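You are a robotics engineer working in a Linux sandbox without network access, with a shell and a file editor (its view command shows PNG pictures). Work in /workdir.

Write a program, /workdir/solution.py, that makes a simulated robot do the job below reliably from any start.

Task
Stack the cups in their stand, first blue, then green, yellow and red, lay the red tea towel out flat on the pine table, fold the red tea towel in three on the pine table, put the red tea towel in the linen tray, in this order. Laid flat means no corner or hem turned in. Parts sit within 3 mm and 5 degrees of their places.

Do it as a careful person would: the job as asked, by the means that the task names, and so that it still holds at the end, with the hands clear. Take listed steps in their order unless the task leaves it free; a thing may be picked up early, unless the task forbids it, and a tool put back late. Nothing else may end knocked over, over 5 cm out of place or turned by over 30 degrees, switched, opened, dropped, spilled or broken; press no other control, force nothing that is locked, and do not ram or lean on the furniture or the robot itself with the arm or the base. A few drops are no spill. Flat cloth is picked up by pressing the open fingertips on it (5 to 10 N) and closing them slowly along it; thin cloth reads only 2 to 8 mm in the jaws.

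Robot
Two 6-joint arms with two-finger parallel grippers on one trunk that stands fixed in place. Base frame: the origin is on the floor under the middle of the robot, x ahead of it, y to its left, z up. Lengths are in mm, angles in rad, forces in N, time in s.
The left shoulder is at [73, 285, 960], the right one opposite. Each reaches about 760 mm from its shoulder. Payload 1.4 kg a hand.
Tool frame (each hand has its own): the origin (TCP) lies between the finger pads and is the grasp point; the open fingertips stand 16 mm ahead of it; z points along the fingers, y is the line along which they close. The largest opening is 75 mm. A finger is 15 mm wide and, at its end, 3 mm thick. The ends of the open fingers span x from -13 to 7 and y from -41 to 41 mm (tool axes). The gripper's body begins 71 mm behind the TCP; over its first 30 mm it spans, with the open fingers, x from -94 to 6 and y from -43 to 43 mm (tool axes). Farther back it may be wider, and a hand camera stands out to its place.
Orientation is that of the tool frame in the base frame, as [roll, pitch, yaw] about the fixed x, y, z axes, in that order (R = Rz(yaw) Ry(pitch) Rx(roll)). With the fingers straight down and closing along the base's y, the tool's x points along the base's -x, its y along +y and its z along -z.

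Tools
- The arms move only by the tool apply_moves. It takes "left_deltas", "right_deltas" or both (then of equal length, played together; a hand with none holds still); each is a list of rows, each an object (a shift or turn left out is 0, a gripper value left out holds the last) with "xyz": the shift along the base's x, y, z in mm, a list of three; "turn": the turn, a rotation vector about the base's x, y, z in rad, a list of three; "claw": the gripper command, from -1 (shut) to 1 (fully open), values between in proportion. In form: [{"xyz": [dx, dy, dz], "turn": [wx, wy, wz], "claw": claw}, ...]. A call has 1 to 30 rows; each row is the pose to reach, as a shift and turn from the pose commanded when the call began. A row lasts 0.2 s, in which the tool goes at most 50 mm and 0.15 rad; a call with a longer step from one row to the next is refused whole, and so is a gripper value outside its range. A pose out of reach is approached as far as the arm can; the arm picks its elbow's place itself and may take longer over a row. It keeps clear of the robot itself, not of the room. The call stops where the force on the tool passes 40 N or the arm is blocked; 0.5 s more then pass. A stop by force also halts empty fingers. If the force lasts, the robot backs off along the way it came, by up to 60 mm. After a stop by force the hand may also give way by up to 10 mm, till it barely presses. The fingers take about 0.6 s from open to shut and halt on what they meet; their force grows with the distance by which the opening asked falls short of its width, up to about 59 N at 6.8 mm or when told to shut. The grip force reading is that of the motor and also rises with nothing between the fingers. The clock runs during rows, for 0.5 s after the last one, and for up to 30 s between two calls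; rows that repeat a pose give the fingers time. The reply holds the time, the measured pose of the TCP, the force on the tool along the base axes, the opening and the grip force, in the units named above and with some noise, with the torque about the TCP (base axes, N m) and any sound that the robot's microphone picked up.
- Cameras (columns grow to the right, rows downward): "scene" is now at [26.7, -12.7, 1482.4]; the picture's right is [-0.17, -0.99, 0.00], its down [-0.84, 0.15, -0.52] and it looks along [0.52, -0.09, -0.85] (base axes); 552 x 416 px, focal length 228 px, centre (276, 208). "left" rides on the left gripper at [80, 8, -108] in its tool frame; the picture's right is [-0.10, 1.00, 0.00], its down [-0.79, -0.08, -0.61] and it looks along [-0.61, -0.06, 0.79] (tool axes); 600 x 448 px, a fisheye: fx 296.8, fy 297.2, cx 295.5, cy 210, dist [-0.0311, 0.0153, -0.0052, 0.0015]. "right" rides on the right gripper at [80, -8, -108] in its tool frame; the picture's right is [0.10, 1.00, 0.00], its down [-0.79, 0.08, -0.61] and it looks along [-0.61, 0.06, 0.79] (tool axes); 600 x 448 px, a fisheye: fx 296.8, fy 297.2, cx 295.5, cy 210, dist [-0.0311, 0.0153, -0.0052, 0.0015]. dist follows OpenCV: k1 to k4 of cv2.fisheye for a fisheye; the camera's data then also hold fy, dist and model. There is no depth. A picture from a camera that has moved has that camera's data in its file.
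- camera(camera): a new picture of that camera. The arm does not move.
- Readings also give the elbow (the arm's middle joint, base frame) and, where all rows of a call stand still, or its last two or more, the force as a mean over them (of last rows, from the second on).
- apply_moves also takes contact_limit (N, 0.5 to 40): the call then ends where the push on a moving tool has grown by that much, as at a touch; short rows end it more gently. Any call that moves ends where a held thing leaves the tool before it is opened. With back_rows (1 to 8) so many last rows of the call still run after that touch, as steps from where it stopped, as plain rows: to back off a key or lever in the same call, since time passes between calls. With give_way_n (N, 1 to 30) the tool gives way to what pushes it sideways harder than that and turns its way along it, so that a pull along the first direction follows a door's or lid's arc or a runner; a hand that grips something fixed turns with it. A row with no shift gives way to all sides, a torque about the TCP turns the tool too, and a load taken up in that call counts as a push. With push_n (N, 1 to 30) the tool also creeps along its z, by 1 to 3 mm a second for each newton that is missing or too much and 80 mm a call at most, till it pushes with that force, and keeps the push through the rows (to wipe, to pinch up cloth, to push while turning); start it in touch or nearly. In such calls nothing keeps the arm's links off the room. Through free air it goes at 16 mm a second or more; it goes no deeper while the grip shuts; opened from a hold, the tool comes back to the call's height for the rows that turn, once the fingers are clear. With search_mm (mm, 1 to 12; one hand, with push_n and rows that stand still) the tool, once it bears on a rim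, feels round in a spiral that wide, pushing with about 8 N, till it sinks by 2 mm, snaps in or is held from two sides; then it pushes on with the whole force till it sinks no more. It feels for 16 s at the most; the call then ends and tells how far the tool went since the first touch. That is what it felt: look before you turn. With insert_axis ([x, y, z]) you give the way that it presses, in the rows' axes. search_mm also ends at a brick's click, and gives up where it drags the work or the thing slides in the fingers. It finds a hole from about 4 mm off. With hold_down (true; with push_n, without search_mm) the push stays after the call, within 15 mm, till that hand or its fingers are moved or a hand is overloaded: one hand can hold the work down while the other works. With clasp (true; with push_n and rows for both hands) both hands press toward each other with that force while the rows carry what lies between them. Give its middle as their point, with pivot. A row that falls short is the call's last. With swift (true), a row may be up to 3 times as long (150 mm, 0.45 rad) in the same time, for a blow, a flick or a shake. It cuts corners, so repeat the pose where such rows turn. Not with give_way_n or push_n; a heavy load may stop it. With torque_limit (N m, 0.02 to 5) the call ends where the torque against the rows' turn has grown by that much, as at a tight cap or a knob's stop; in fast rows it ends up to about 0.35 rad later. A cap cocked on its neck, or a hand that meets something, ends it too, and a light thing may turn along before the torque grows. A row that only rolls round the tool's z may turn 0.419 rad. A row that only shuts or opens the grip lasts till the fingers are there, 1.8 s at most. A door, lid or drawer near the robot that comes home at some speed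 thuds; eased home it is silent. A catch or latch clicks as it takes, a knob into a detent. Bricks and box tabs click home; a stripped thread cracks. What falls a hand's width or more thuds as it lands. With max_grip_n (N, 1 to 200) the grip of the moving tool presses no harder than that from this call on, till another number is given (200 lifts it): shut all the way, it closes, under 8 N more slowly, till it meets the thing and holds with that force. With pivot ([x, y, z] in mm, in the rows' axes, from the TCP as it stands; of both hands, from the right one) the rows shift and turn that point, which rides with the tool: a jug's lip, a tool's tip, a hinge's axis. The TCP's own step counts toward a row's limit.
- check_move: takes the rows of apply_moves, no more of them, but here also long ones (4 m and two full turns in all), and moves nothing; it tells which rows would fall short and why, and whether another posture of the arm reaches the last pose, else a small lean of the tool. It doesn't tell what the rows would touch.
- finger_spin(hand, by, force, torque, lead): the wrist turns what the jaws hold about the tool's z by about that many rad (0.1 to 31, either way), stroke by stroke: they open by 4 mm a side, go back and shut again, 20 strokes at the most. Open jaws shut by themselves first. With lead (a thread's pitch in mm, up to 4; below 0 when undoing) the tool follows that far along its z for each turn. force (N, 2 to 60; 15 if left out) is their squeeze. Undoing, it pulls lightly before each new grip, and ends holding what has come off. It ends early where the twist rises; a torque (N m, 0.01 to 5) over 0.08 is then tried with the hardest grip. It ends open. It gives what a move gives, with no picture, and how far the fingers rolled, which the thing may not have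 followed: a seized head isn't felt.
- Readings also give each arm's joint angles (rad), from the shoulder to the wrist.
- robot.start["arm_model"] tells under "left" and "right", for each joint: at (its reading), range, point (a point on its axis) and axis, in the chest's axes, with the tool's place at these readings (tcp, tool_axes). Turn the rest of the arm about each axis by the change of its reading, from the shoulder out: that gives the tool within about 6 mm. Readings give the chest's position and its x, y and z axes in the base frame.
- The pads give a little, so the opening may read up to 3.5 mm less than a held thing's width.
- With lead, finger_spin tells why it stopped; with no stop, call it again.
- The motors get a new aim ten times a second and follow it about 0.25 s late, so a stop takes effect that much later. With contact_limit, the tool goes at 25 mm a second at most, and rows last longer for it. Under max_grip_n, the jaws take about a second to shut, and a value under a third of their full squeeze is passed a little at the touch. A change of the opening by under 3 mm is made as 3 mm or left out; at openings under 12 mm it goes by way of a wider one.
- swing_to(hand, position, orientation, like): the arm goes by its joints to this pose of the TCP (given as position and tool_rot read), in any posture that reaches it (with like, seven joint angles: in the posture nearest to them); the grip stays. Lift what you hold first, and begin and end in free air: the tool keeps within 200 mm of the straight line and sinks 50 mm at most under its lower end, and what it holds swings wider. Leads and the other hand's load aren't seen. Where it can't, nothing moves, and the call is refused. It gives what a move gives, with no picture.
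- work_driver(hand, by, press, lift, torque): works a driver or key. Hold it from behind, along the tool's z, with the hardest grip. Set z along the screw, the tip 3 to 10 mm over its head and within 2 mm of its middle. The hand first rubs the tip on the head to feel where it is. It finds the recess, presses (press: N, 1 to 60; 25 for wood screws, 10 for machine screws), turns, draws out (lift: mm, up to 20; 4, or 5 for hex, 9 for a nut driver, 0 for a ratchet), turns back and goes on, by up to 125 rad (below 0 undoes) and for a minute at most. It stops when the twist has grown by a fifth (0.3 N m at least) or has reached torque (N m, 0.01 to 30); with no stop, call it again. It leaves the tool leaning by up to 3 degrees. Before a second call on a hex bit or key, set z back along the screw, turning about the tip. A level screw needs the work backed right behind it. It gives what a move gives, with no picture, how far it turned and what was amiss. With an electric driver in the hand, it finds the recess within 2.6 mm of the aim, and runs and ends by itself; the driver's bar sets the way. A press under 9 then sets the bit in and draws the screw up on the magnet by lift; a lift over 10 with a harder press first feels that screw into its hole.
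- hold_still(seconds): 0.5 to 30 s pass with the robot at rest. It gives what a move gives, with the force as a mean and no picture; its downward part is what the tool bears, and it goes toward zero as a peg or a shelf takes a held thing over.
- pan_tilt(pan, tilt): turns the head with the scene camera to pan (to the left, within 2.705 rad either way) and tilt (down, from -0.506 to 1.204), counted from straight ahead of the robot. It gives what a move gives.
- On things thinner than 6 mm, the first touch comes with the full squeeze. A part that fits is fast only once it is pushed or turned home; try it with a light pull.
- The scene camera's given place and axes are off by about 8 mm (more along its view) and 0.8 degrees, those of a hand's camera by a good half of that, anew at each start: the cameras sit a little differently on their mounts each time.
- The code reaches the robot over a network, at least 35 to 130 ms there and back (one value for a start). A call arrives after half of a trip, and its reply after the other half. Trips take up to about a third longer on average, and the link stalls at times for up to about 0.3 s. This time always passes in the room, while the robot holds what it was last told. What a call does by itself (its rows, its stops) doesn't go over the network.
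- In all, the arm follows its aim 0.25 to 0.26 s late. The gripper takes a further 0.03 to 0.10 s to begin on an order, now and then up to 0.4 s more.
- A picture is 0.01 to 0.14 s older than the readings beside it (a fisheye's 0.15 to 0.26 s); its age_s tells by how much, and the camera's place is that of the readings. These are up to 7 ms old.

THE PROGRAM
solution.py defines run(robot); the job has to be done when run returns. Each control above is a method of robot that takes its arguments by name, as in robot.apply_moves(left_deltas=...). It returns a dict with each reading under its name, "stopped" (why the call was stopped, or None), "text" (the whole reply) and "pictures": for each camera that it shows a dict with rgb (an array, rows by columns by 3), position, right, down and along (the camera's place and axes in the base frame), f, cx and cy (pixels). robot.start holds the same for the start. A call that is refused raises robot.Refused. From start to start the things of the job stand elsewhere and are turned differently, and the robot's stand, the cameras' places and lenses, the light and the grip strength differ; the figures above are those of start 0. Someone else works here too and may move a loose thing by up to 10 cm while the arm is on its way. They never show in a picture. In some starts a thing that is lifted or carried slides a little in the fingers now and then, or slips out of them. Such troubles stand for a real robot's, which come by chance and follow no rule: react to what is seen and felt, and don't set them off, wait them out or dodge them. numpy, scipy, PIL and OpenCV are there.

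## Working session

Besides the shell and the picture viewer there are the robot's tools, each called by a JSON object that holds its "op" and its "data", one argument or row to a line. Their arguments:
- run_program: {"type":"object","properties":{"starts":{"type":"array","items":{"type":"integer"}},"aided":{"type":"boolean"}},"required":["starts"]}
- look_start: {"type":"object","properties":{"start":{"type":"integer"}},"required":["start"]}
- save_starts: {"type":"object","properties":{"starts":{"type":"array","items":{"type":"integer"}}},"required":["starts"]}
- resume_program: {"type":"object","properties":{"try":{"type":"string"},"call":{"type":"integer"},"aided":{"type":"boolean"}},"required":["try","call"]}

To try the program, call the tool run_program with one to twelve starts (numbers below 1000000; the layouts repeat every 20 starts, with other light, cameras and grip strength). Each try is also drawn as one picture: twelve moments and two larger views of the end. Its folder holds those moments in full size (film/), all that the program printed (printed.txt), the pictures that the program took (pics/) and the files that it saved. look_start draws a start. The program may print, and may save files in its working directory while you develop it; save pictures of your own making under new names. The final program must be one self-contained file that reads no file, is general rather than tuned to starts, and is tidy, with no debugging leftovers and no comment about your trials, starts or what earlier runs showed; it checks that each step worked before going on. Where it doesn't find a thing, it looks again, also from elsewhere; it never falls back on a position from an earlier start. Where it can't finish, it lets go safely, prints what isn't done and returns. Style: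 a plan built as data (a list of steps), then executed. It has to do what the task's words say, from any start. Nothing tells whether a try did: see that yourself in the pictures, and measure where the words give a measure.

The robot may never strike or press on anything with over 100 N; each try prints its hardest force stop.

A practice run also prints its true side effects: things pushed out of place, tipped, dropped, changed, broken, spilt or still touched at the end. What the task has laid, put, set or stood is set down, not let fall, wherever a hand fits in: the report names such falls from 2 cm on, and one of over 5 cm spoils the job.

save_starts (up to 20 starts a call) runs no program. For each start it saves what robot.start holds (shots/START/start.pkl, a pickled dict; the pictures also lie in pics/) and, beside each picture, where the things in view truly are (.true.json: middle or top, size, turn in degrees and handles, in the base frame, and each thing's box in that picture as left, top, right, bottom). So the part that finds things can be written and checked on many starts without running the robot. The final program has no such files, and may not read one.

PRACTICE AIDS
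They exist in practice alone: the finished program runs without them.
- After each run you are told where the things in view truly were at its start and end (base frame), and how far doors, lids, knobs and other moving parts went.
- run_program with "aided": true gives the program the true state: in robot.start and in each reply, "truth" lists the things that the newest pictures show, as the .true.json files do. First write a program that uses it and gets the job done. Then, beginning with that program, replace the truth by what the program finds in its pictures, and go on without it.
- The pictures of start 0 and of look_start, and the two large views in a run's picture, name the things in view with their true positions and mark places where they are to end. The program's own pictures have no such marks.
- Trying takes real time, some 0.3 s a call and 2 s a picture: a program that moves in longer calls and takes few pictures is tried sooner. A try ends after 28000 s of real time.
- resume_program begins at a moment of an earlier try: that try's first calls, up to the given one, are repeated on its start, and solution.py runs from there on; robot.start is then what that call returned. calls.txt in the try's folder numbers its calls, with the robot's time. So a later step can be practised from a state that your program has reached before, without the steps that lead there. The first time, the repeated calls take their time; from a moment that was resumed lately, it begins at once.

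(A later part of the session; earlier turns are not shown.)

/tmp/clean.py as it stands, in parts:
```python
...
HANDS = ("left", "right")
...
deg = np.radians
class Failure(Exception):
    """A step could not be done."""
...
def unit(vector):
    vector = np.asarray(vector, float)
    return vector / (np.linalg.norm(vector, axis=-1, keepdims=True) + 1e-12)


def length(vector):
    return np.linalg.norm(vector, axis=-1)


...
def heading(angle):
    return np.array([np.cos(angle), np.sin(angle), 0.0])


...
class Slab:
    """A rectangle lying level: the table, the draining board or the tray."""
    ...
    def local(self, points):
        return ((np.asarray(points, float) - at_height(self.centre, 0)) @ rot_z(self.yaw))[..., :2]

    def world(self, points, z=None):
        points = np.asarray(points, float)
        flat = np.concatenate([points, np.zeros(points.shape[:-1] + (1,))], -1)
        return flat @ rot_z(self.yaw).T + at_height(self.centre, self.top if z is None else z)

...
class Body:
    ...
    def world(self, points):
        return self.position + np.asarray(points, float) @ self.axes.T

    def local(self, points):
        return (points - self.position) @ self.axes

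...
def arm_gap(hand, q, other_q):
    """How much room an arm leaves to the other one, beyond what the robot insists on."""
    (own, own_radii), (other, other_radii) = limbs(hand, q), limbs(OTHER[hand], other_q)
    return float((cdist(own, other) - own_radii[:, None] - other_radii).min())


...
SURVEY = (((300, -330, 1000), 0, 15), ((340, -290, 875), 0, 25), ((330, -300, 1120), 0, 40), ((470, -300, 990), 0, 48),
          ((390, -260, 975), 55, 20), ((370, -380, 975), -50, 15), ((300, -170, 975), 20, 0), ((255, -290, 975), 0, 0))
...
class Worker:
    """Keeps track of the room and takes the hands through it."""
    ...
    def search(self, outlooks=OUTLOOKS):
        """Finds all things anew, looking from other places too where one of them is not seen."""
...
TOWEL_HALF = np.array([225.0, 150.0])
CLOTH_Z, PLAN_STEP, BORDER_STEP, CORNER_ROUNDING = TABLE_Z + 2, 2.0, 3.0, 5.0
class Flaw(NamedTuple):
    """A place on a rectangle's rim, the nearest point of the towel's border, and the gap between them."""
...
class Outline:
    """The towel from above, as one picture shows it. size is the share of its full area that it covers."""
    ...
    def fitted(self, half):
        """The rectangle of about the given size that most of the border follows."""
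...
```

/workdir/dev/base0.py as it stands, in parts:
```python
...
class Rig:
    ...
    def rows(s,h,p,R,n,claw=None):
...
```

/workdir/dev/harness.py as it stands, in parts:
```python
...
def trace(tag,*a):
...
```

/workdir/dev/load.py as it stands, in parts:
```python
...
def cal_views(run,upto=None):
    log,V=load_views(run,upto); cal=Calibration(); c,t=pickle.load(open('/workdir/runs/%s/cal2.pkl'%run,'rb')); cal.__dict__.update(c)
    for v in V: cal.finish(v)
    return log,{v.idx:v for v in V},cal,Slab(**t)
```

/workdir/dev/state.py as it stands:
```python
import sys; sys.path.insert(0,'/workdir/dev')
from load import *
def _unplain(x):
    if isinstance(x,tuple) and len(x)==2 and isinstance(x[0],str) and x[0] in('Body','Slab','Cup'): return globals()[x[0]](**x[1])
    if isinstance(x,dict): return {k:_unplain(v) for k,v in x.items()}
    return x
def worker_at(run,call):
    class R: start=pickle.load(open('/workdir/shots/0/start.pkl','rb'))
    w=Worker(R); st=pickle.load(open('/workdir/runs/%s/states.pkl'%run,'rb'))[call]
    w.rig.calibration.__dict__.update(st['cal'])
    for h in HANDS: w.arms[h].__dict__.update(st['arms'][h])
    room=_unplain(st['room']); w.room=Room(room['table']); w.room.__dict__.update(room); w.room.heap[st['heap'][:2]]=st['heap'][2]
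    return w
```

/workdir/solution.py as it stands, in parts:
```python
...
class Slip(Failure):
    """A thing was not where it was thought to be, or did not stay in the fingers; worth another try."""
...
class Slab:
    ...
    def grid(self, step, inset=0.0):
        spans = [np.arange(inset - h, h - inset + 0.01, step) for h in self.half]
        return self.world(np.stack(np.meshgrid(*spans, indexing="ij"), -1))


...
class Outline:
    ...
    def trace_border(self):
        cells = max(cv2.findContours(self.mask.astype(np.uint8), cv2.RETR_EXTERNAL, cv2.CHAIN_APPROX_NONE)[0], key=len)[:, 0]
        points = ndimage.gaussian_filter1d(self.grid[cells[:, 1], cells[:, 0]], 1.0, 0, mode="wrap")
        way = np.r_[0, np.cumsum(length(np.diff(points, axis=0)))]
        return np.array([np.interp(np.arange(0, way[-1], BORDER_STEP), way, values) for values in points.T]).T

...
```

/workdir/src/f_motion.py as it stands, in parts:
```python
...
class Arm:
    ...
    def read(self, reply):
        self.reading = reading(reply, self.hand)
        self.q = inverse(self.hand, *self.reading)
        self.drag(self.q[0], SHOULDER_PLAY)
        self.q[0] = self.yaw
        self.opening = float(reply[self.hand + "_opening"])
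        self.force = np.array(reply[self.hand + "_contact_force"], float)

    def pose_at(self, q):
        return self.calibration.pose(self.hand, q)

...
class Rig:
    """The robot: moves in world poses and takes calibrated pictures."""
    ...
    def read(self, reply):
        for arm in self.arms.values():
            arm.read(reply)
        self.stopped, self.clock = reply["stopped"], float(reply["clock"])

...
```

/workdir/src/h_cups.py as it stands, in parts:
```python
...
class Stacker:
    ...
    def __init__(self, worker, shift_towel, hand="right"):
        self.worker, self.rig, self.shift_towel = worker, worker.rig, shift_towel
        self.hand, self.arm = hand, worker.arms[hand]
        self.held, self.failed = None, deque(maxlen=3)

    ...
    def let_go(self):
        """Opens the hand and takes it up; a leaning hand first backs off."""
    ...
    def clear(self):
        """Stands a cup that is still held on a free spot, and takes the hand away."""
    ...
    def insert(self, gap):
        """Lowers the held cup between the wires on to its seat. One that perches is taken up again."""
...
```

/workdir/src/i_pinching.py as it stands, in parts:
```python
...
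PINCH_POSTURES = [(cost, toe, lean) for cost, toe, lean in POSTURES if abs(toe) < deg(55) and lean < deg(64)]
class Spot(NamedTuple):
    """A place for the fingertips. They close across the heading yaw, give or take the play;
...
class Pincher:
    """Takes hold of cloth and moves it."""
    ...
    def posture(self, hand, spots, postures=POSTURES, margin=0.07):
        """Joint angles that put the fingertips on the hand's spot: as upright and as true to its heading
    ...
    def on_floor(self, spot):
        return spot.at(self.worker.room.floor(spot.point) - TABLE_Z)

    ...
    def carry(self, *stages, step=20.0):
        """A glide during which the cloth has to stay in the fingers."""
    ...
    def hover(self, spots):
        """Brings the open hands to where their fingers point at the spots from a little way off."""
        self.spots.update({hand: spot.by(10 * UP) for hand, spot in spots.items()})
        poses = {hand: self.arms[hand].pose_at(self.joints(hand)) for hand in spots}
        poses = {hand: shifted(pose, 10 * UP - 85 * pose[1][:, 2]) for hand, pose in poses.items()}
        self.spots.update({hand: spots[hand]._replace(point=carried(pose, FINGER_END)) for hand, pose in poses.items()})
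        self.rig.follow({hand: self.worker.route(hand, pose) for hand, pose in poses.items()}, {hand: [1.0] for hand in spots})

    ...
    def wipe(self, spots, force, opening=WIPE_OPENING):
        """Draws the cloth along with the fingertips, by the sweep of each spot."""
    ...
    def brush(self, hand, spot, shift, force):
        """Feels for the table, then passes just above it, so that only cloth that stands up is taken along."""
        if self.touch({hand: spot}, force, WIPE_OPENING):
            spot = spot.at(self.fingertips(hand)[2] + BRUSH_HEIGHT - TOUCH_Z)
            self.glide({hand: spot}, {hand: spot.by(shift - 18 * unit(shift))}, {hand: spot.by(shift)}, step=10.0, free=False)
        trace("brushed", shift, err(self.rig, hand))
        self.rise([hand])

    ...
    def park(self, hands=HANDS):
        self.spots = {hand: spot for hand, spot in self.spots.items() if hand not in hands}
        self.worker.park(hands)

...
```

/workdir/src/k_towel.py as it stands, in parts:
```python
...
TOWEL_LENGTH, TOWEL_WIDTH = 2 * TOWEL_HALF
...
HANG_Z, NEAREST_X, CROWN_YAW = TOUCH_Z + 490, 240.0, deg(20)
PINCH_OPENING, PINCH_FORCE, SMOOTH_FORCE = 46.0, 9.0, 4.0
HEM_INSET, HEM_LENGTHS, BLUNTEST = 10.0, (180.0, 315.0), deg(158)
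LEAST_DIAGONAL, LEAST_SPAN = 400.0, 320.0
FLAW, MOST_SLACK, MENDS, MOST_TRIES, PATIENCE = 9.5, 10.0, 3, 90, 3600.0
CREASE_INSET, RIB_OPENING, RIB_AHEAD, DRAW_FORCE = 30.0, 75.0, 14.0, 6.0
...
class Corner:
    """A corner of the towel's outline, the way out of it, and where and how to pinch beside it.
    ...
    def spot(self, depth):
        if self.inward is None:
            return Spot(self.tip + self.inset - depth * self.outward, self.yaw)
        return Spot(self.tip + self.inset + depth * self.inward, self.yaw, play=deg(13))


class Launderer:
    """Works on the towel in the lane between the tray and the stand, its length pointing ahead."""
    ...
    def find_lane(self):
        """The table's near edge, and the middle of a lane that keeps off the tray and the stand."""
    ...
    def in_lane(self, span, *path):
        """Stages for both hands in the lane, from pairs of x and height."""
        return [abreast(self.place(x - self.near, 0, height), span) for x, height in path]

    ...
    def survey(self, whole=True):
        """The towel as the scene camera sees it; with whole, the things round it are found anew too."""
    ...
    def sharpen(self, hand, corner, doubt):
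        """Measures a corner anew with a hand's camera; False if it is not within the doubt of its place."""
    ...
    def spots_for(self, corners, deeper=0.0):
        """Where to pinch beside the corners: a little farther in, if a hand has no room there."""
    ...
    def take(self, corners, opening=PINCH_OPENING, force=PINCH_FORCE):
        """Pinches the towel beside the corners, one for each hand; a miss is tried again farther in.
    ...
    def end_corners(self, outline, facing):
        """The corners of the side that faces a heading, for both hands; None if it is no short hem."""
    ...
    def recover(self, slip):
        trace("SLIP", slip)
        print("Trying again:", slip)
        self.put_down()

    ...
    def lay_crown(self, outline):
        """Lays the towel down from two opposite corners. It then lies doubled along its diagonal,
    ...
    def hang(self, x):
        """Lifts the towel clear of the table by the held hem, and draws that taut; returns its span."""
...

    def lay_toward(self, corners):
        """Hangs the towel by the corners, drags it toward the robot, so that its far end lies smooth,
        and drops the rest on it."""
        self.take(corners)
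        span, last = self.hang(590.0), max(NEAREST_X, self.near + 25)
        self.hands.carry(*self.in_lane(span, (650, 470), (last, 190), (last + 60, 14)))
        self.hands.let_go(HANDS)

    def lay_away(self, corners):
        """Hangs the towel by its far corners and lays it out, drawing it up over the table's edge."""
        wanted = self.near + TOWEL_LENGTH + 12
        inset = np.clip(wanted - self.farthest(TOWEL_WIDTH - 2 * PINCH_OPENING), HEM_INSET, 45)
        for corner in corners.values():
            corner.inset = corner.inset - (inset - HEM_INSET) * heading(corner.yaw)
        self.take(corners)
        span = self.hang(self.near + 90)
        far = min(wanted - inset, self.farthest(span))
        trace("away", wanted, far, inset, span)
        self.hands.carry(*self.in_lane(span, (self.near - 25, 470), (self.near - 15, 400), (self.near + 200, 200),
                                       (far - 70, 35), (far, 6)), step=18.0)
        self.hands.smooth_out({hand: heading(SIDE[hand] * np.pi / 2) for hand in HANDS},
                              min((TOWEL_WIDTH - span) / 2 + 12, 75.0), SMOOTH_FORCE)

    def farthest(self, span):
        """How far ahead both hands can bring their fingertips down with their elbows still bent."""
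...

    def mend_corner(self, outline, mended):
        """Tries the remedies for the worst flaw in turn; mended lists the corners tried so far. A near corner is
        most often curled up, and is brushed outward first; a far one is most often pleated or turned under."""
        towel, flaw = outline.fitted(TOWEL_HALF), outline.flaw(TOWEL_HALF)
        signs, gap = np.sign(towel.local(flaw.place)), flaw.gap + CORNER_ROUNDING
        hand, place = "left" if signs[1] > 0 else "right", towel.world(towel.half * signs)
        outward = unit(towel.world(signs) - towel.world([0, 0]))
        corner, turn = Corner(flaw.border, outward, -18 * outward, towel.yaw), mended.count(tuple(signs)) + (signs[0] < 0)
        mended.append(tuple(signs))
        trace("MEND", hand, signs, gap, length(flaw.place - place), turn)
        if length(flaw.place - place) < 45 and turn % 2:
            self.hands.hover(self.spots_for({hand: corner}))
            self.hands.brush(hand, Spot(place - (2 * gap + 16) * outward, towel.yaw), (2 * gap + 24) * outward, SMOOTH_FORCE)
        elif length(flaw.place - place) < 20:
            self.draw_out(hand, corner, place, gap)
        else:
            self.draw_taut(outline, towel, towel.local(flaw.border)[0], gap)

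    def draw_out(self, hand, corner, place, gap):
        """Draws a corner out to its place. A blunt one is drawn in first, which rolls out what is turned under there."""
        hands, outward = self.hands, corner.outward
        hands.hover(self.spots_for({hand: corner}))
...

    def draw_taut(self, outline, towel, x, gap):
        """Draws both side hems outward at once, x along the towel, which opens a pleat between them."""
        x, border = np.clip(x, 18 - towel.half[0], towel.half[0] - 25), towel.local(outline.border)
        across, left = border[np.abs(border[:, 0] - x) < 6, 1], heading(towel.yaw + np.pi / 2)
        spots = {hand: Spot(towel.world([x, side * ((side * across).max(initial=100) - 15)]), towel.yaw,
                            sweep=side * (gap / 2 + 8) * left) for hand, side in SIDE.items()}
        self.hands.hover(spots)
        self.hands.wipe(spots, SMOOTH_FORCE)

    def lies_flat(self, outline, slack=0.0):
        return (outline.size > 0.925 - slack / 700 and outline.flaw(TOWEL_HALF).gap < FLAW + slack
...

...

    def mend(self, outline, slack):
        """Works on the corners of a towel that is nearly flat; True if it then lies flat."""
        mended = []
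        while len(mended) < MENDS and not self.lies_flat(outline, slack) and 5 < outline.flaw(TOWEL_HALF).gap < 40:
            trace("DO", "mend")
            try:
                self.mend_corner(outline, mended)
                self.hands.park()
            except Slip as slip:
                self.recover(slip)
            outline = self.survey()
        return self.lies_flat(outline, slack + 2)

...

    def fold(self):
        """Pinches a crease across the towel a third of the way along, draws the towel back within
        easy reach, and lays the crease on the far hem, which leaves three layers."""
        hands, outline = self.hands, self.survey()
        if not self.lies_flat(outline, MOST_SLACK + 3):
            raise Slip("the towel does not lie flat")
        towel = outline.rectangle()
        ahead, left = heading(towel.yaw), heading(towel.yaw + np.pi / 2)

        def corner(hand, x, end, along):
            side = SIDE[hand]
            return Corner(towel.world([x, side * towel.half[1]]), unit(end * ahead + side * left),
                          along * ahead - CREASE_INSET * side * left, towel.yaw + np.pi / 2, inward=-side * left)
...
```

```bash
cd /workdir && cat > dev/swapreach.py <<'E'
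import sys,time,re; sys.path.insert(0,'/workdir/dev')
from state import *
G=Worker.__init__.__globals__
G['err']=lambda *a:'..........'; G['truth_text']=lambda:''
for run in sys.argv[1:]:
    L_=open('/workdir/runs/%s/trace.txt'%run).read().splitlines()
    calls=[int(l.split()[0]) for l in L_ if ' SURVEY ' in l and float(l.split()[3])>0.88][:1]
    if not calls: continue
    log,V,cal,table=cal_views(run,set(calls))
    for c in calls:
        w=worker_at(run,c); L=Launderer(w); L.find_lane(); o=Outline(V[c],Slab(table.centre,table.yaw,table.half+30,CLOTH_Z))
        res=[]
        cs=L.end_corners(o,0.0)
        if not cs: print(run,c,'no corners'); continue
        for inset in (10,20,30,45,60,80):
            cs=L.end_corners(o,0.0)
            for k in cs.values(): k.inset=k.inset-(inset-HEM_INSET)*heading(k.yaw)
            spots={h:L.hands.on_floor(k.spot(0)) for h,k in cs.items()}
            r=''
            for h in HANDS:
                q=L.hands.posture(h,spots,PINCH_POSTURES)
                r+=' -' if q is None else ' %d/%.2f'%(np.degrees(np.arccos(-w.arms[h].pose_at(q)[1][2,2])),q[2])
            res.append('%d:%s'%(inset,r))
        print(run,c,'near %.0f'%L.near,'tips',[int(k.tip[0]) for k in cs.values()],'farthest',L.farthest(208),' | '.join(res),flush=True)
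E
(python3 dev/swapreach.py 048_start193 048_start199 048_start184 048_start188 051_start214 & python3 dev/swapreach.py 051_start219 051_start207 048_start185 048_start186 048_start182 ; wait); grep -h " PINCH " runs/05[01]*/trace.txt runs/048*/trace.txt | python3 -c "
import sys,re,numpy as np
R=[(float(m[1]),float(m[2]),float(m[3])) for l in sys.stdin for m in [re.search(r'lean (\d+) elbow (\S+) (\S+)',l)] if m]; R=np.array(R)
for a,b in((0,10),(10,20),(20,30),(30,40),(40,50),(50,70)):
    s=R[(R[:,0]>=a)&(R[:,0]<b)]; print(a,b,len(s),(s[:,2]>0.8).mean() if len(s) else '', s[:,1].min() if len(s) else '')
"
```

```text
048_start193 258 near 313 tips [781, 768] farthest 725.0 10: - - | 20: 56/0.56 - | 30: 56/0.75 - | 45: 56/0.94 56/0.75 | 60: 53/1.00 56/0.92 | 80: 47/1.00 53/0.99
051_start219 339 near 314 tips [748, 770] farthest 710.0 10: 56/1.01 - | 20: 53/1.02 - | 30: 50/1.03 - | 45: 44/0.97 - | 60: 41/1.06 56/0.69 | 80: 35/1.02 56/0.91
048_start199 310 near 312 tips [768, 758] farthest 710.0 10: 56/0.90 - | 20: 56/1.01 - | 30: 53/1.02 - | 45: 47/0.97 56/0.72 | 60: 44/1.01 56/0.87 | 80: 38/0.98 53/0.97
051_start207 259 near 216 tips [683, 674] farthest 710.0 10: 44/0.97 41/1.06 | 20: 44/1.07 38/1.04 | 30: 41/1.05 35/1.01 | 45: 38/1.07 32/1.03 | 60: 35/1.06 29/1.04 | 80: 29/1.03 26/1.08
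048_start184 541 near 267 tips [744, 728] farthest 740.0 10: 56/0.92 56/0.98 | 20: 53/0.92 53/0.98 | 30: 53/1.03 50/0.98 | 45: 47/0.97 47/1.02 | 60: 44/1.01 44/1.01 | 80: 38/0.97 38/1.00
048_start188 354 near 264 tips [750, 721] farthest 740.0 10: 56/0.74 53/1.01 | 20: 56/0.88 50/1.01 | 30: 56/0.99 47/1.00 | 45: 50/0.95 44/1.03 | 60: 47/0.99 41/1.06 | 80: 41/0.96 35/1.01
048_start185 534 near 214 tips [685, 686] farthest 710.0 10: 38/1.03 47/1.03 | 20: 35/1.00 44/1.02 | 30: 35/1.06 41/1.00 | 45: 32/1.08 38/1.03 | 60: 29/1.09 35/1.05 | 80: 23/1.05 32/1.08
048_start186 436 near 266 tips [737, 718] farthest 750.0 10: 53/0.99 50/0.96 | 20: 50/0.99 47/0.94 | 30: 47/0.98 47/1.04 | 45: 44/1.02 44/1.02 | 60: 41/1.04 41/1.05 | 80: 35/1.01 35/1.03
051_start214 385 near 212 tips [702, 668] farthest 705.0 10: 47/0.94 41/1.05 | 20: 44/0.96 38/1.03 | 30: 44/1.06 35/1.00 | 45: 38/0.97 32/1.01 | 60: 35/1.00 29/1.02 | 80: 32/1.05 26/1.07
048_start182 293 near 263 tips [716, 705] farthest 720.0 10: 50/1.02 53/0.92 | 20: 47/1.02 53/1.01 | 30: 44/1.01 50/1.01 | 45: 41/1.03 47/1.04 | 60: 38/1.06 44/1.02 | 80: 32/1.01 38/1.02
0 10 336 0.9880952380952381 0.94
10 20 139 0.9928057553956835 0.92
20 30 107 0.9719626168224299 0.85
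30 40 37 1.0 0.97
40 50 27 0.9259259259259259 0.95
50 70 44 0.7954545454545454 0.9
```

```bash
cd /workdir && cat > dev/ed053.py <<'E'
p='/workdir/src/k_towel.py'; s=open(p).read()
def rep(a,b):
    global s
    assert s.count(a)==1,a
    s=s.replace(a,b)
def between(a,b,new):
    global s
    i=s.index(a); j=s.index(b,i); s=s[:i]+new+s[j:]
rep("FLAW, MOST_SLACK, MENDS, MOST_TRIES, PATIENCE = 9.5, 10.0, 3, 90, 3600.0",
    "FLAW, BIG_FLAW, MOST_SLACK = 9.5, 40.0, 9.0\nMENDS, STRICT_ROUNDS, MOST_TRIES, PATIENCE = 3, 4, 90, 2600.0")
between("    def lay_toward(","    def lay_away(",'''    def lay_toward(self, corners, overhang=0.0):
        """Hangs the towel by the corners, drags it toward the robot, so that its far end lies smooth,
        and drops the rest on it. The overhang is how far short of its hem the towel is held."""
        for corner in corners.values():
            corner.inset = corner.inset - overhang * heading(corner.yaw)
        self.take(corners)
        span, last = self.hang(590.0), max(NEAREST_X, self.near + 25)
        self.hands.carry(*self.in_lane(span, (650, 470 - overhang), (last, 190 - overhang / 2), (last + 60 - overhang / 2, 14)))
        self.hands.let_go(HANDS)

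    def turn_round(self, outline):
        """If a crease has stayed at the far end, where the hands work badly, lays the towel by that end,
        which so becomes the near one. False if there is no such crease."""
        flaw = outline.flaw(TOWEL_HALF)
        far = outline.fitted(TOWEL_HALF).local(flaw.place)[0] > TOWEL_HALF[0] / 2
        corners = far and FLAW < flaw.gap < BIG_FLAW and self.end_corners(outline, 0.0)
        if corners:
            beyond = max(corner.tip[0] for corner in corners.values()) - self.farthest(TOWEL_WIDTH - 2 * PINCH_OPENING)
            trace("DO", "turn", beyond)
            self.doubted = True
            self.lay_toward(corners, np.clip(beyond + 15, 20, 80))
        return bool(corners)

''')
between("    def mend_corner(","    def draw_taut(",'''    def mend_corner(self, outline, mended):
        """Tries the remedies for the worst flaw in turn; mended lists the corners tried so far. A corner that is
        curled up, as a near or a blunt one most often is, is brushed outward; one that is pleated is drawn out."""
        hands, towel, flaw = self.hands, outline.fitted(TOWEL_HALF), outline.flaw(TOWEL_HALF)
        signs, gap = np.sign(towel.local(flaw.place)), flaw.gap + CORNER_ROUNDING
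        hand, place = "left" if signs[1] > 0 else "right", towel.world(towel.half * signs)
        outward = unit(towel.world(signs) - towel.world([0, 0]))
        corner = Corner(flaw.border, outward, -18 * outward, towel.yaw)
        curled = (mended.count(tuple(signs)) + (signs[0] < 0)) % 2
        mended.append(tuple(signs))
        trace("MEND", hand, signs, gap, length(flaw.place - place), curled)
        if length(flaw.place - place) > (45 if curled else 20):
            self.draw_taut(outline, towel, towel.local(flaw.border)[0], gap)
            return
        hands.hover(self.spots_for({hand: corner}))
        if curled or not self.sharpen(hand, corner, 20.0) or corner.angle > deg(112):
            hands.brush(hand, Spot(place - (2 * gap + 16) * outward, towel.yaw), (2 * gap + 24) * outward, SMOOTH_FORCE)
        else:
            hands.wipe({hand: Spot(corner.tip + corner.inset, towel.yaw, sweep=place + 5 * outward - corner.tip)}, SMOOTH_FORCE)

''')
between("    def mend(self","    def fold(",'''    def mend(self, outline, rounds):
        """Works on the corners of a towel that is nearly flat; True if it then lies flat.
        A small crease is borne with once it has outlasted many rounds, or when time runs short."""
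        mended, late = [], self.rig.clock > PATIENCE - 400
        slack = MOST_SLACK if late else np.clip(2 * (rounds + 1 - STRICT_ROUNDS), 0, MOST_SLACK)
        while len(mended) < MENDS and not self.lies_flat(outline, slack) and 5 < outline.flaw(TOWEL_HALF).gap < BIG_FLAW:
            trace("DO", "mend")
            try:
                self.mend_corner(outline, mended)
                self.hands.park()
            except Slip as slip:
                self.recover(slip)
            outline = self.survey()
        return self.lies_flat(outline, slack + 1)

    def spread(self):
        """Lays the towel by one end and then by the other, for the free end straightens as it hangs."""
        facing, lays, rounds, hindered = None, 0, 0, False
        for _ in range(MOST_TRIES):
            outline = self.survey()
            nearly = outline.size > 0.88
            if nearly:
                if self.mend(outline, rounds):
                    return
                outline, facing, rounds = self.survey(), np.pi, rounds + 1
            if self.rig.clock > PATIENCE:
                break
            facing = np.pi if facing is None and outline.size > 0.85 else facing
            hopeful = facing is not None and outline.size > (0.7 if facing == np.pi else 0.3)
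            hopeful = hopeful and (facing == 0 or lays < (10 if outline.size > 0.88 else 6))
            corners = hopeful and self.end_corners(outline, facing)
            try:
                if corners:
                    trace("DO", "away" if facing == 0 else "toward")
                    lays += 1
                    if facing == 0:
                        self.lay_away(corners)
                    elif hindered or not (nearly and self.turn_round(outline)):
                        self.lay_toward(corners)
                    facing = np.pi if facing == 0 else 0
                else:
                    trace("DO", "crown")
                    facing, lays = CROWN_YAW - deg(56), 0
                    self.lay_crown(outline)
                self.hands.park()
                hindered = False
            except Slip as slip:
                facing, lays, hindered = None if self.hands.holders or lays > 11 else facing, lays + 1, True
                self.recover(slip)
        raise Failure("the towel does not lie flat")

''')
rep("self.lies_flat(outline, MOST_SLACK + 3)","self.lies_flat(outline, MOST_SLACK + 4)")
open(p,'w').write(s)
E
python3 dev/ed053.py && cat > dev/swaptest.py <<'E'
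import sys,time; sys.path.insert(0,'/workdir/dev')
from state import *
G=Worker.__init__.__globals__
LOG=[]
def call(s,rows,options):
    for h,(pose,claw) in rows[-1].items():
        a=s.arms[h]; a.aim=pose; a.q=a.goal.copy(); a.force=np.array([0,0,10.]); a.opening=3
    LOG.append(len(rows)); return True
Rig.call=call
_follow=Rig.follow; GAP=[]
def follow(s,tracks,*a,**k):
    if len(tracks)==2 and s.holding:
        for ql,qr in zip(tracks['left'],tracks['right']): GAP.append(arm_gap('left',ql,qr))
    return _follow(s,tracks,*a,**k)
Rig.follow=follow; Rig.holding=True
Launderer.sharpen=lambda L,h,c,d:setattr(c,'angle',2.3) or True
Pincher.stretch=lambda s,most:205.
Rig.look=lambda s,n:None
msgs=[]
G['trace']=lambda tag,*a: msgs.append((tag,)+tuple(np.round(x,0).tolist() if isinstance(x,(np.ndarray,float)) else x for x in a if not(isinstance(x,str) and x.startswith('...')))) if tag in('MEND','wiped','brushed','PINCH','DO') else None
G['err']=lambda *a:'..........'; G['truth_text']=lambda:''
for run in sys.argv[1:]:
    L_=open('/workdir/runs/%s/trace.txt'%run).read().splitlines()
    c=[int(l.split()[0]) for l in L_ if ' SURVEY ' in l and float(l.split()[3])>0.88][0]
    log,V,cal,table=cal_views(run,{c})
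    o=Outline(V[c],Slab(table.centre,table.yaw,table.half+30,CLOTH_Z)); t=o.fitted(TOWEL_HALF)
    for what in('turn','mendL','mendR'):
        side=-1 if what=='mendR' else 1; pl=t.world(t.half*[1,side]); o.flaw=lambda half:Flaw(pl,o.border[length(o.border-pl).argmin()],14.)
        w=worker_at(run,c); L=Launderer(w); L.find_lane(); msgs.clear(); LOG.clear(); GAP.clear(); t0=time.time()
        try: r=L.turn_round(o) if what=='turn' else L.mend_corner(o,[]); L.hands.park()
        except Slip as e: r='SLIP '+str(e)
        print(run[-3:],what,r,'rows',sum(LOG),'gap %.0f'%min(GAP,default=99),'%.0fs'%(time.time()-t0),[m[:2]+m[5:6] for m in msgs],flush=True)
E
(timeout 200 python3 dev/swaptest.py 048_start193 051_start219 048_start184 051_start214 & timeout 200 python3 dev/swaptest.py 048_start199 051_start207 048_start188 048_start186 ; wait)
```

```text
199 turn True rows 130 gap 41 5s [('DO', 'turn'), ('PINCH', 'left', 'roll -4 lean 39 elbow 0.98'), ('PINCH', 'right', 'roll 10 lean 57 elbow 0.97')]
193 turn True rows 137 gap 28 5s [('DO', 'turn'), ('PINCH', 'left', 'roll -1 lean 48 elbow 0.98'), ('PINCH', 'right', 'roll 14 lean 57 elbow 0.99')]
199 mendL None rows 70 gap 99 1s [('MEND', 'left', np.int64(0)), ('brushed', [42.0, 46.0, 0.0])]
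193 mendL None rows 73 gap 99 1s [('MEND', 'left', np.int64(0)), ('brushed', [46.0, 42.0, 0.0])]
199 mendR SLIP there is no room to wipe rows 27 gap 99 0s [('MEND', 'right', np.int64(0))]
193 mendR None rows 87 gap 99 2s [('MEND', 'right', np.int64(0)), ('brushed', [42.0, -46.0, 0.0])]
207 turn True rows 138 gap 25 7s [('DO', 'turn'), ('PINCH', 'left', 'roll -7 lean 42 elbow 0.98'), ('PINCH', 'right', 'roll 13 lean 39 elbow 1.03')]
219 turn True rows 141 gap 49 5s [('DO', 'turn'), ('PINCH', 'left', 'roll -9 lean 36 elbow 1.04'), ('PINCH', 'right', 'roll 9 lean 60 elbow 0.97')]
207 mendL None rows 67 gap 99 1s [('MEND', 'left', np.int64(0)), ('brushed', [44.0, 44.0, 0.0])]
219 mendL None rows 77 gap 99 1s [('MEND', 'left', np.int64(0)), ('brushed', [41.0, 47.0, 0.0])]
207 mendR None rows 75 gap 99 1s [('MEND', 'right', np.int64(0)), ('brushed', [44.0, -44.0, 0.0])]
219 mendR SLIP the right hand has no room to pinch rows 0 gap 99 0s [('MEND', 'right', np.int64(0))]
188 turn True rows 139 gap 40 5s [('DO', 'turn'), ('PINCH', 'left', 'roll -4 lean 57 elbow 0.99'), ('PINCH', 'right', 'roll 7 lean 48 elbow 0.99')]
184 turn True rows 140 gap 21 5s [('DO', 'turn'), ('PINCH', 'left', 'roll -6 lean 54 elbow 0.97'), ('PINCH', 'right', 'roll 5 lean 54 elbow 0.99')]
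188 mendL None rows 85 gap 99 1s [('MEND', 'left', np.int64(0)), ('brushed', [47.0, 40.0, 0.0])]
188 mendR None rows 73 gap 99 1s [('MEND', 'right', np.int64(0)), ('brushed', [40.0, -47.0, 0.0])]
184 mendL None rows 73 gap 99 1s [('MEND', 'left', np.int64(0)), ('brushed', [46.0, 42.0, 0.0])]
184 mendR None rows 77 gap 99 1s [('MEND', 'right', np.int64(0)), ('brushed', [42.0, -46.0, 0.0])]
186 turn True rows 140 gap 22 4s [('DO', 'turn'), ('PINCH', 'left', 'roll -1 lean 51 elbow 1.04'), ('PINCH', 'right', 'roll 13 lean 51 elbow 1.03')]
186 mendL None rows 70 gap 99 1s [('MEND', 'left', np.int64(0)), ('brushed', [44.0, 44.0, 0.0])]
186 mendR None rows 78 gap 99 1s [('MEND', 'right', np.int64(0)), ('brushed', [44.0, -44.0, 0.0])]
214 turn True rows 144 gap 17 8s [('DO', 'turn'), ('PINCH', 'left', 'roll -7 lean 45 elbow 0.99'), ('PINCH', 'right', 'roll 15 lean 39 elbow 1.03')]
214 mendL SLIP the left hand cannot reach [713. 143. 754.] rows 29 gap 99 1s [('MEND', 'left', np.int64(0))]
214 mendR None rows 74 gap 99 1s [('MEND', 'right', np.int64(0)), ('brushed', [38.0, -49.0, 0.0])]
```

```bash
cd /workdir && sed -i 's/np.clip(beyond + 15, 20, 80)/np.clip(beyond + 30, 25, 85)/' src/k_towel.py && python3 dev/strip.py /workdir/solution.py && cp solution.py dev/clean_053.py && rm -rf src_bak_053 && cp -r src src_bak_053 && python3 -c "import solution" && (python3 -m pyflakes solution.py 2>&1 | head); grep -n "trace\|draw_out" solution.py | head; diff dev/clean_052.py solution.py; head -12 dev/fake.py
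```

```text
2925 lines
python3.13: No module named pyflakes
2308:        self.border = self.trace_border() if self.size > 0.004 else None
2310:    def trace_border(self):
2387c2387,2388
< FLAW, MOST_SLACK, MENDS, MOST_TRIES, PATIENCE = 9.5, 10.0, 3, 90, 3600.0
---
> FLAW, BIG_FLAW, MOST_SLACK = 9.5, 40.0, 9.0
> MENDS, STRICT_ROUNDS, MOST_TRIES, PATIENCE = 3, 4, 90, 2600.0
2644c2645
<     def lay_toward(self, corners):
---
>     def lay_toward(self, corners, overhang=0.0):
2646c2647,2649
<         and drops the rest on it."""
---
>         and drops the rest on it. The overhang is how far short of its hem the towel is held."""
>         for corner in corners.values():
>             corner.inset = corner.inset - overhang * heading(corner.yaw)
2649c2652
<         self.hands.carry(*self.in_lane(span, (650, 470), (last, 190), (last + 60, 14)))
---
>         self.hands.carry(*self.in_lane(span, (650, 470 - overhang), (last, 190 - overhang / 2), (last + 60 - overhang / 2, 14)))
2651a2655,2666
>     def turn_round(self, outline):
>         """If a crease has stayed at the far end, where the hands work badly, lays the towel by that end,
>         which so becomes the near one. False if there is no such crease."""
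>         flaw = outline.flaw(TOWEL_HALF)
>         far = outline.fitted(TOWEL_HALF).local(flaw.place)[0] > TOWEL_HALF[0] / 2
>         corners = far and FLAW < flaw.gap < BIG_FLAW and self.end_corners(outline, 0.0)
>         if corners:
>             beyond = max(corner.tip[0] for corner in corners.values()) - self.farthest(TOWEL_WIDTH - 2 * PINCH_OPENING)
>             self.doubted = True
>             self.lay_toward(corners, np.clip(beyond + 30, 25, 85))
>         return bool(corners)
> 
2676,2678c2691,2693
<         """Tries the remedies for the worst flaw in turn; mended lists the corners tried so far. A near corner is
<         most often curled up, and is brushed outward first; a far one is most often pleated or turned under."""
<         towel, flaw = outline.fitted(TOWEL_HALF), outline.flaw(TOWEL_HALF)
---
>         """Tries the remedies for the worst flaw in turn; mended lists the corners tried so far. A corner that is
>         curled up, as a near or a blunt one most often is, is brushed outward; one that is pleated is drawn out."""
>         hands, towel, flaw = self.hands, outline.fitted(TOWEL_HALF), outline.flaw(TOWEL_HALF)
2682c2697,2698
<         corner, turn = Corner(flaw.border, outward, -18 * outward, towel.yaw), mended.count(tuple(signs)) + (signs[0] < 0)
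---
>         corner = Corner(flaw.border, outward, -18 * outward, towel.yaw)
>         curled = (mended.count(tuple(signs)) + (signs[0] < 0)) % 2
2684,2689c2700
<         if length(flaw.place - place) < 45 and turn % 2:
<             self.hands.hover(self.spots_for({hand: corner}))
<             self.hands.brush(hand, Spot(place - (2 * gap + 16) * outward, towel.yaw), (2 * gap + 24) * outward, SMOOTH_FORCE)
<         elif length(flaw.place - place) < 20:
<             self.draw_out(hand, corner, place, gap)
<         else:
---
>         if length(flaw.place - place) > (45 if curled else 20):
2691,2694c2702
< 
<     def draw_out(self, hand, corner, place, gap):
<         """Draws a corner out to its place. A blunt one is drawn in first, which rolls out what is turned under there."""
<         hands, outward = self.hands, corner.outward
---
>             return
2696,2703c2704,2707
<         blunt = not self.sharpen(hand, corner, 20.0) or corner.angle > deg(112)
<         back = Spot(place - (2 * gap + 18) * outward, corner.yaw, sweep=(2 * gap + 8) * outward)
<         if blunt and hands.can_pinch(hand, {hand: hands.on_floor(back)}):
<             hands.wipe({hand: Spot(place - (2 * gap + 14) * outward, corner.yaw, sweep=-(2 * gap + 6) * outward)}, SMOOTH_FORCE)
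<             corner.tip = place - 2 * gap * outward
<             hands.hover(self.spots_for({hand: corner}))
<             self.sharpen(hand, corner, 45.0)
<         hands.wipe({hand: Spot(corner.tip + corner.inset, corner.yaw, sweep=place + 5 * outward - corner.tip)}, SMOOTH_FORCE)
---
>         if curled or not self.sharpen(hand, corner, 20.0) or corner.angle > deg(112):
>             hands.brush(hand, Spot(place - (2 * gap + 16) * outward, towel.yaw), (2 * gap + 24) * outward, SMOOTH_FORCE)
>         else:
>             hands.wipe({hand: Spot(corner.tip + corner.inset, towel.yaw, sweep=place + 5 * outward - corner.tip)}, SMOOTH_FORCE)
2725,2728c2729,2734
<     def mend(self, outline, slack):
<         """Works on the corners of a towel that is nearly flat; True if it then lies flat."""
<         mended = []
<         while len(mended) < MENDS and not self.lies_flat(outline, slack) and 5 < outline.flaw(TOWEL_HALF).gap < 40:
---
>     def mend(self, outline, rounds):
>         """Works on the corners of a towel that is nearly flat; True if it then lies flat.
>         A small crease is borne with once it has outlasted many rounds, or when time runs short."""
>         mended, late = [], self.rig.clock > PATIENCE - 400
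>         slack = MOST_SLACK if late else np.clip(2 * (rounds + 1 - STRICT_ROUNDS), 0, MOST_SLACK)
>         while len(mended) < MENDS and not self.lies_flat(outline, slack) and 5 < outline.flaw(TOWEL_HALF).gap < BIG_FLAW:
2735c2741
<         return self.lies_flat(outline, slack + 2)
---
>         return self.lies_flat(outline, slack + 1)
2738,2740c2744,2745
<         """Lays the towel by one end and then by the other, for the free end straightens as it hangs.
<         A crease that outlasts several such rounds is borne with."""
<         facing, lays, slack = None, 0, 0.0
---
>         """Lays the towel by one end and then by the other, for the free end straightens as it hangs."""
>         facing, lays, rounds, hindered = None, 0, 0, False
2743,2744c2748,2750
<             if outline.size > 0.88:
<                 if self.mend(outline, slack):
---
>             nearly = outline.size > 0.88
>             if nearly:
>                 if self.mend(outline, rounds):
2746,2747c2752
<                 outline, facing = self.survey(), np.pi
<                 slack = min(slack + 2 * (outline.size > 0.92), MOST_SLACK - 2)
---
>                 outline, facing, rounds = self.survey(), np.pi, rounds + 1
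2757c2762,2765
<                     self.lay_away(corners) if facing == 0 else self.lay_toward(corners)
---
>                     if facing == 0:
>                         self.lay_away(corners)
>                     elif hindered or not (nearly and self.turn_round(outline)):
>                         self.lay_toward(corners)
2762a2771
>                 hindered = False
2764c2773
<                 facing, lays = None if self.hands.holders or lays > 11 else facing, lays + 1
---
>                 facing, lays, hindered = None if self.hands.holders or lays > 11 else facing, lays + 1, True
2772c2781
<         if not self.lies_flat(outline, MOST_SLACK + 3):
---
>         if not self.lies_flat(outline, MOST_SLACK + 4):
# fake.py : runs solution.py on perfect arms, to catch reach errors and bugs. usage: fake.py run call
import sys,os,pickle,numpy as np
from scipy.spatial.transform import Rotation as Ro
sys.path.insert(0,'/workdir'); os.makedirs('/tmp/fake',exist_ok=True); os.chdir('/tmp/fake')
import solution as S
class Fake:
    class Refused(Exception): pass
    def __init__(s,run,call,corners=None):
        log=pickle.load(open('/workdir/runs/%s/log.pkl'%run,'rb')); s.last=dict([e for e in log[:call+1] if e and 'left_position' in e[2]][-1][2]); s.start=s.last; s.t=0
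        s.pics={n:p for e in log if e for n,p in e[2].get('pictures',{}).items()}
        st=pickle.load(open('/workdir/runs/%s/states.pkl'%run,'rb'))[call]; s.aim={h:st['arms'][h]['aim'] for h in S.HANDS}; s.corners=corners; s.crown=100; s.claw={h:1 for h in S.HANDS}
    def reply(s,pics={}):
```

```bash
cd /workdir && cat > dev/logic053.py <<'E'
import sys,cv2,numpy as np; sys.path.insert(0,'/workdir')
import solution as S
from types import SimpleNamespace as NS
area=S.Slab(np.array([510.,0.]),0.,np.array([290.,400.]),742.)
def poly(pts):
    pts=np.array(pts,float)+[265,0]
    o=S.Outline.__new__(S.Outline); o.grid=area.grid(2.0); m=np.zeros(o.grid.shape[:2],np.uint8)
    idx=(area.local(np.c_[pts,np.zeros(len(pts))])+area.half)/2; cv2.fillPoly(m,[np.round(idx[:,::-1]).astype(np.int32)],1)
    o.mask=m>0; o.size=m.sum()*4/135000; o.points=o.grid[o.mask]; o.border=o.trace_border(); return o
R=lambda a,b,c,d:[(a,c),(b,c),(b,d),(a,d)]
FAR=[(15,-146),(457,-146),(457,116),(427,146),(15,146)]; NEAR=[(15,-116),(45,-146),(457,-146),(457,146),(15,146)]; GOOD=R(15,457,-146,146); HALF=R(20,320,-146,146)
for script,fail in(([FAR,NEAR,GOOD],0),([FAR,FAR,GOOD],1),([FAR]*20,0)):
    L=S.Launderer.__new__(S.Launderer); ev=[]; st=NS(cur=script[0],k=0,fail=fail)
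    L.worker=NS(room=NS(table=S.Slab(np.array([510.,0.]),0.,np.array([250.,600.]),740.))); L.rig=NS(clock=600.); L.hands=NS(park=lambda:None,holders=set())
    L.survey=lambda whole=True:poly(st.cur); L.farthest=lambda s:720.; L.recover=lambda s:ev.append('slip'); L.mend_corner=lambda o,m:(m.append(1),ev.append('m'))
    def toward(c,overhang=0.):
        if overhang and st.fail: st.fail=0; raise S.Slip('x')
        ev.append('toward%d(x%d)'%(overhang,c['left'].tip[0])); st.cur=HALF
    def away(c): st.k+=1; st.cur=script[st.k]; ev.append('away'); L.rig.clock+=150
    def crown(o): ev.append('crown'); st.cur=[(205,-125),(383,116),(312,312),(40,325)]
    L.lay_toward,L.lay_away,L.lay_crown=toward,away,crown
    try: L.spread(); ev.append('FLAT')
    except S.Failure as e: ev.append(str(e))
    print(' '.join(ev)[:600])
E
python3 dev/logic053.py
```

```text
m m m toward29(x707) away m m m toward0(x281) away FLAT
m m m slip m m m toward0(x280) away m m m toward29(x707) away FLAT
m m m toward29(x707) away m m m toward29(x707) away m m m toward29(x707) away m m m toward29(x707) away m m m toward29(x707) away m m m crown toward0(x646) away m m m FLAT
```

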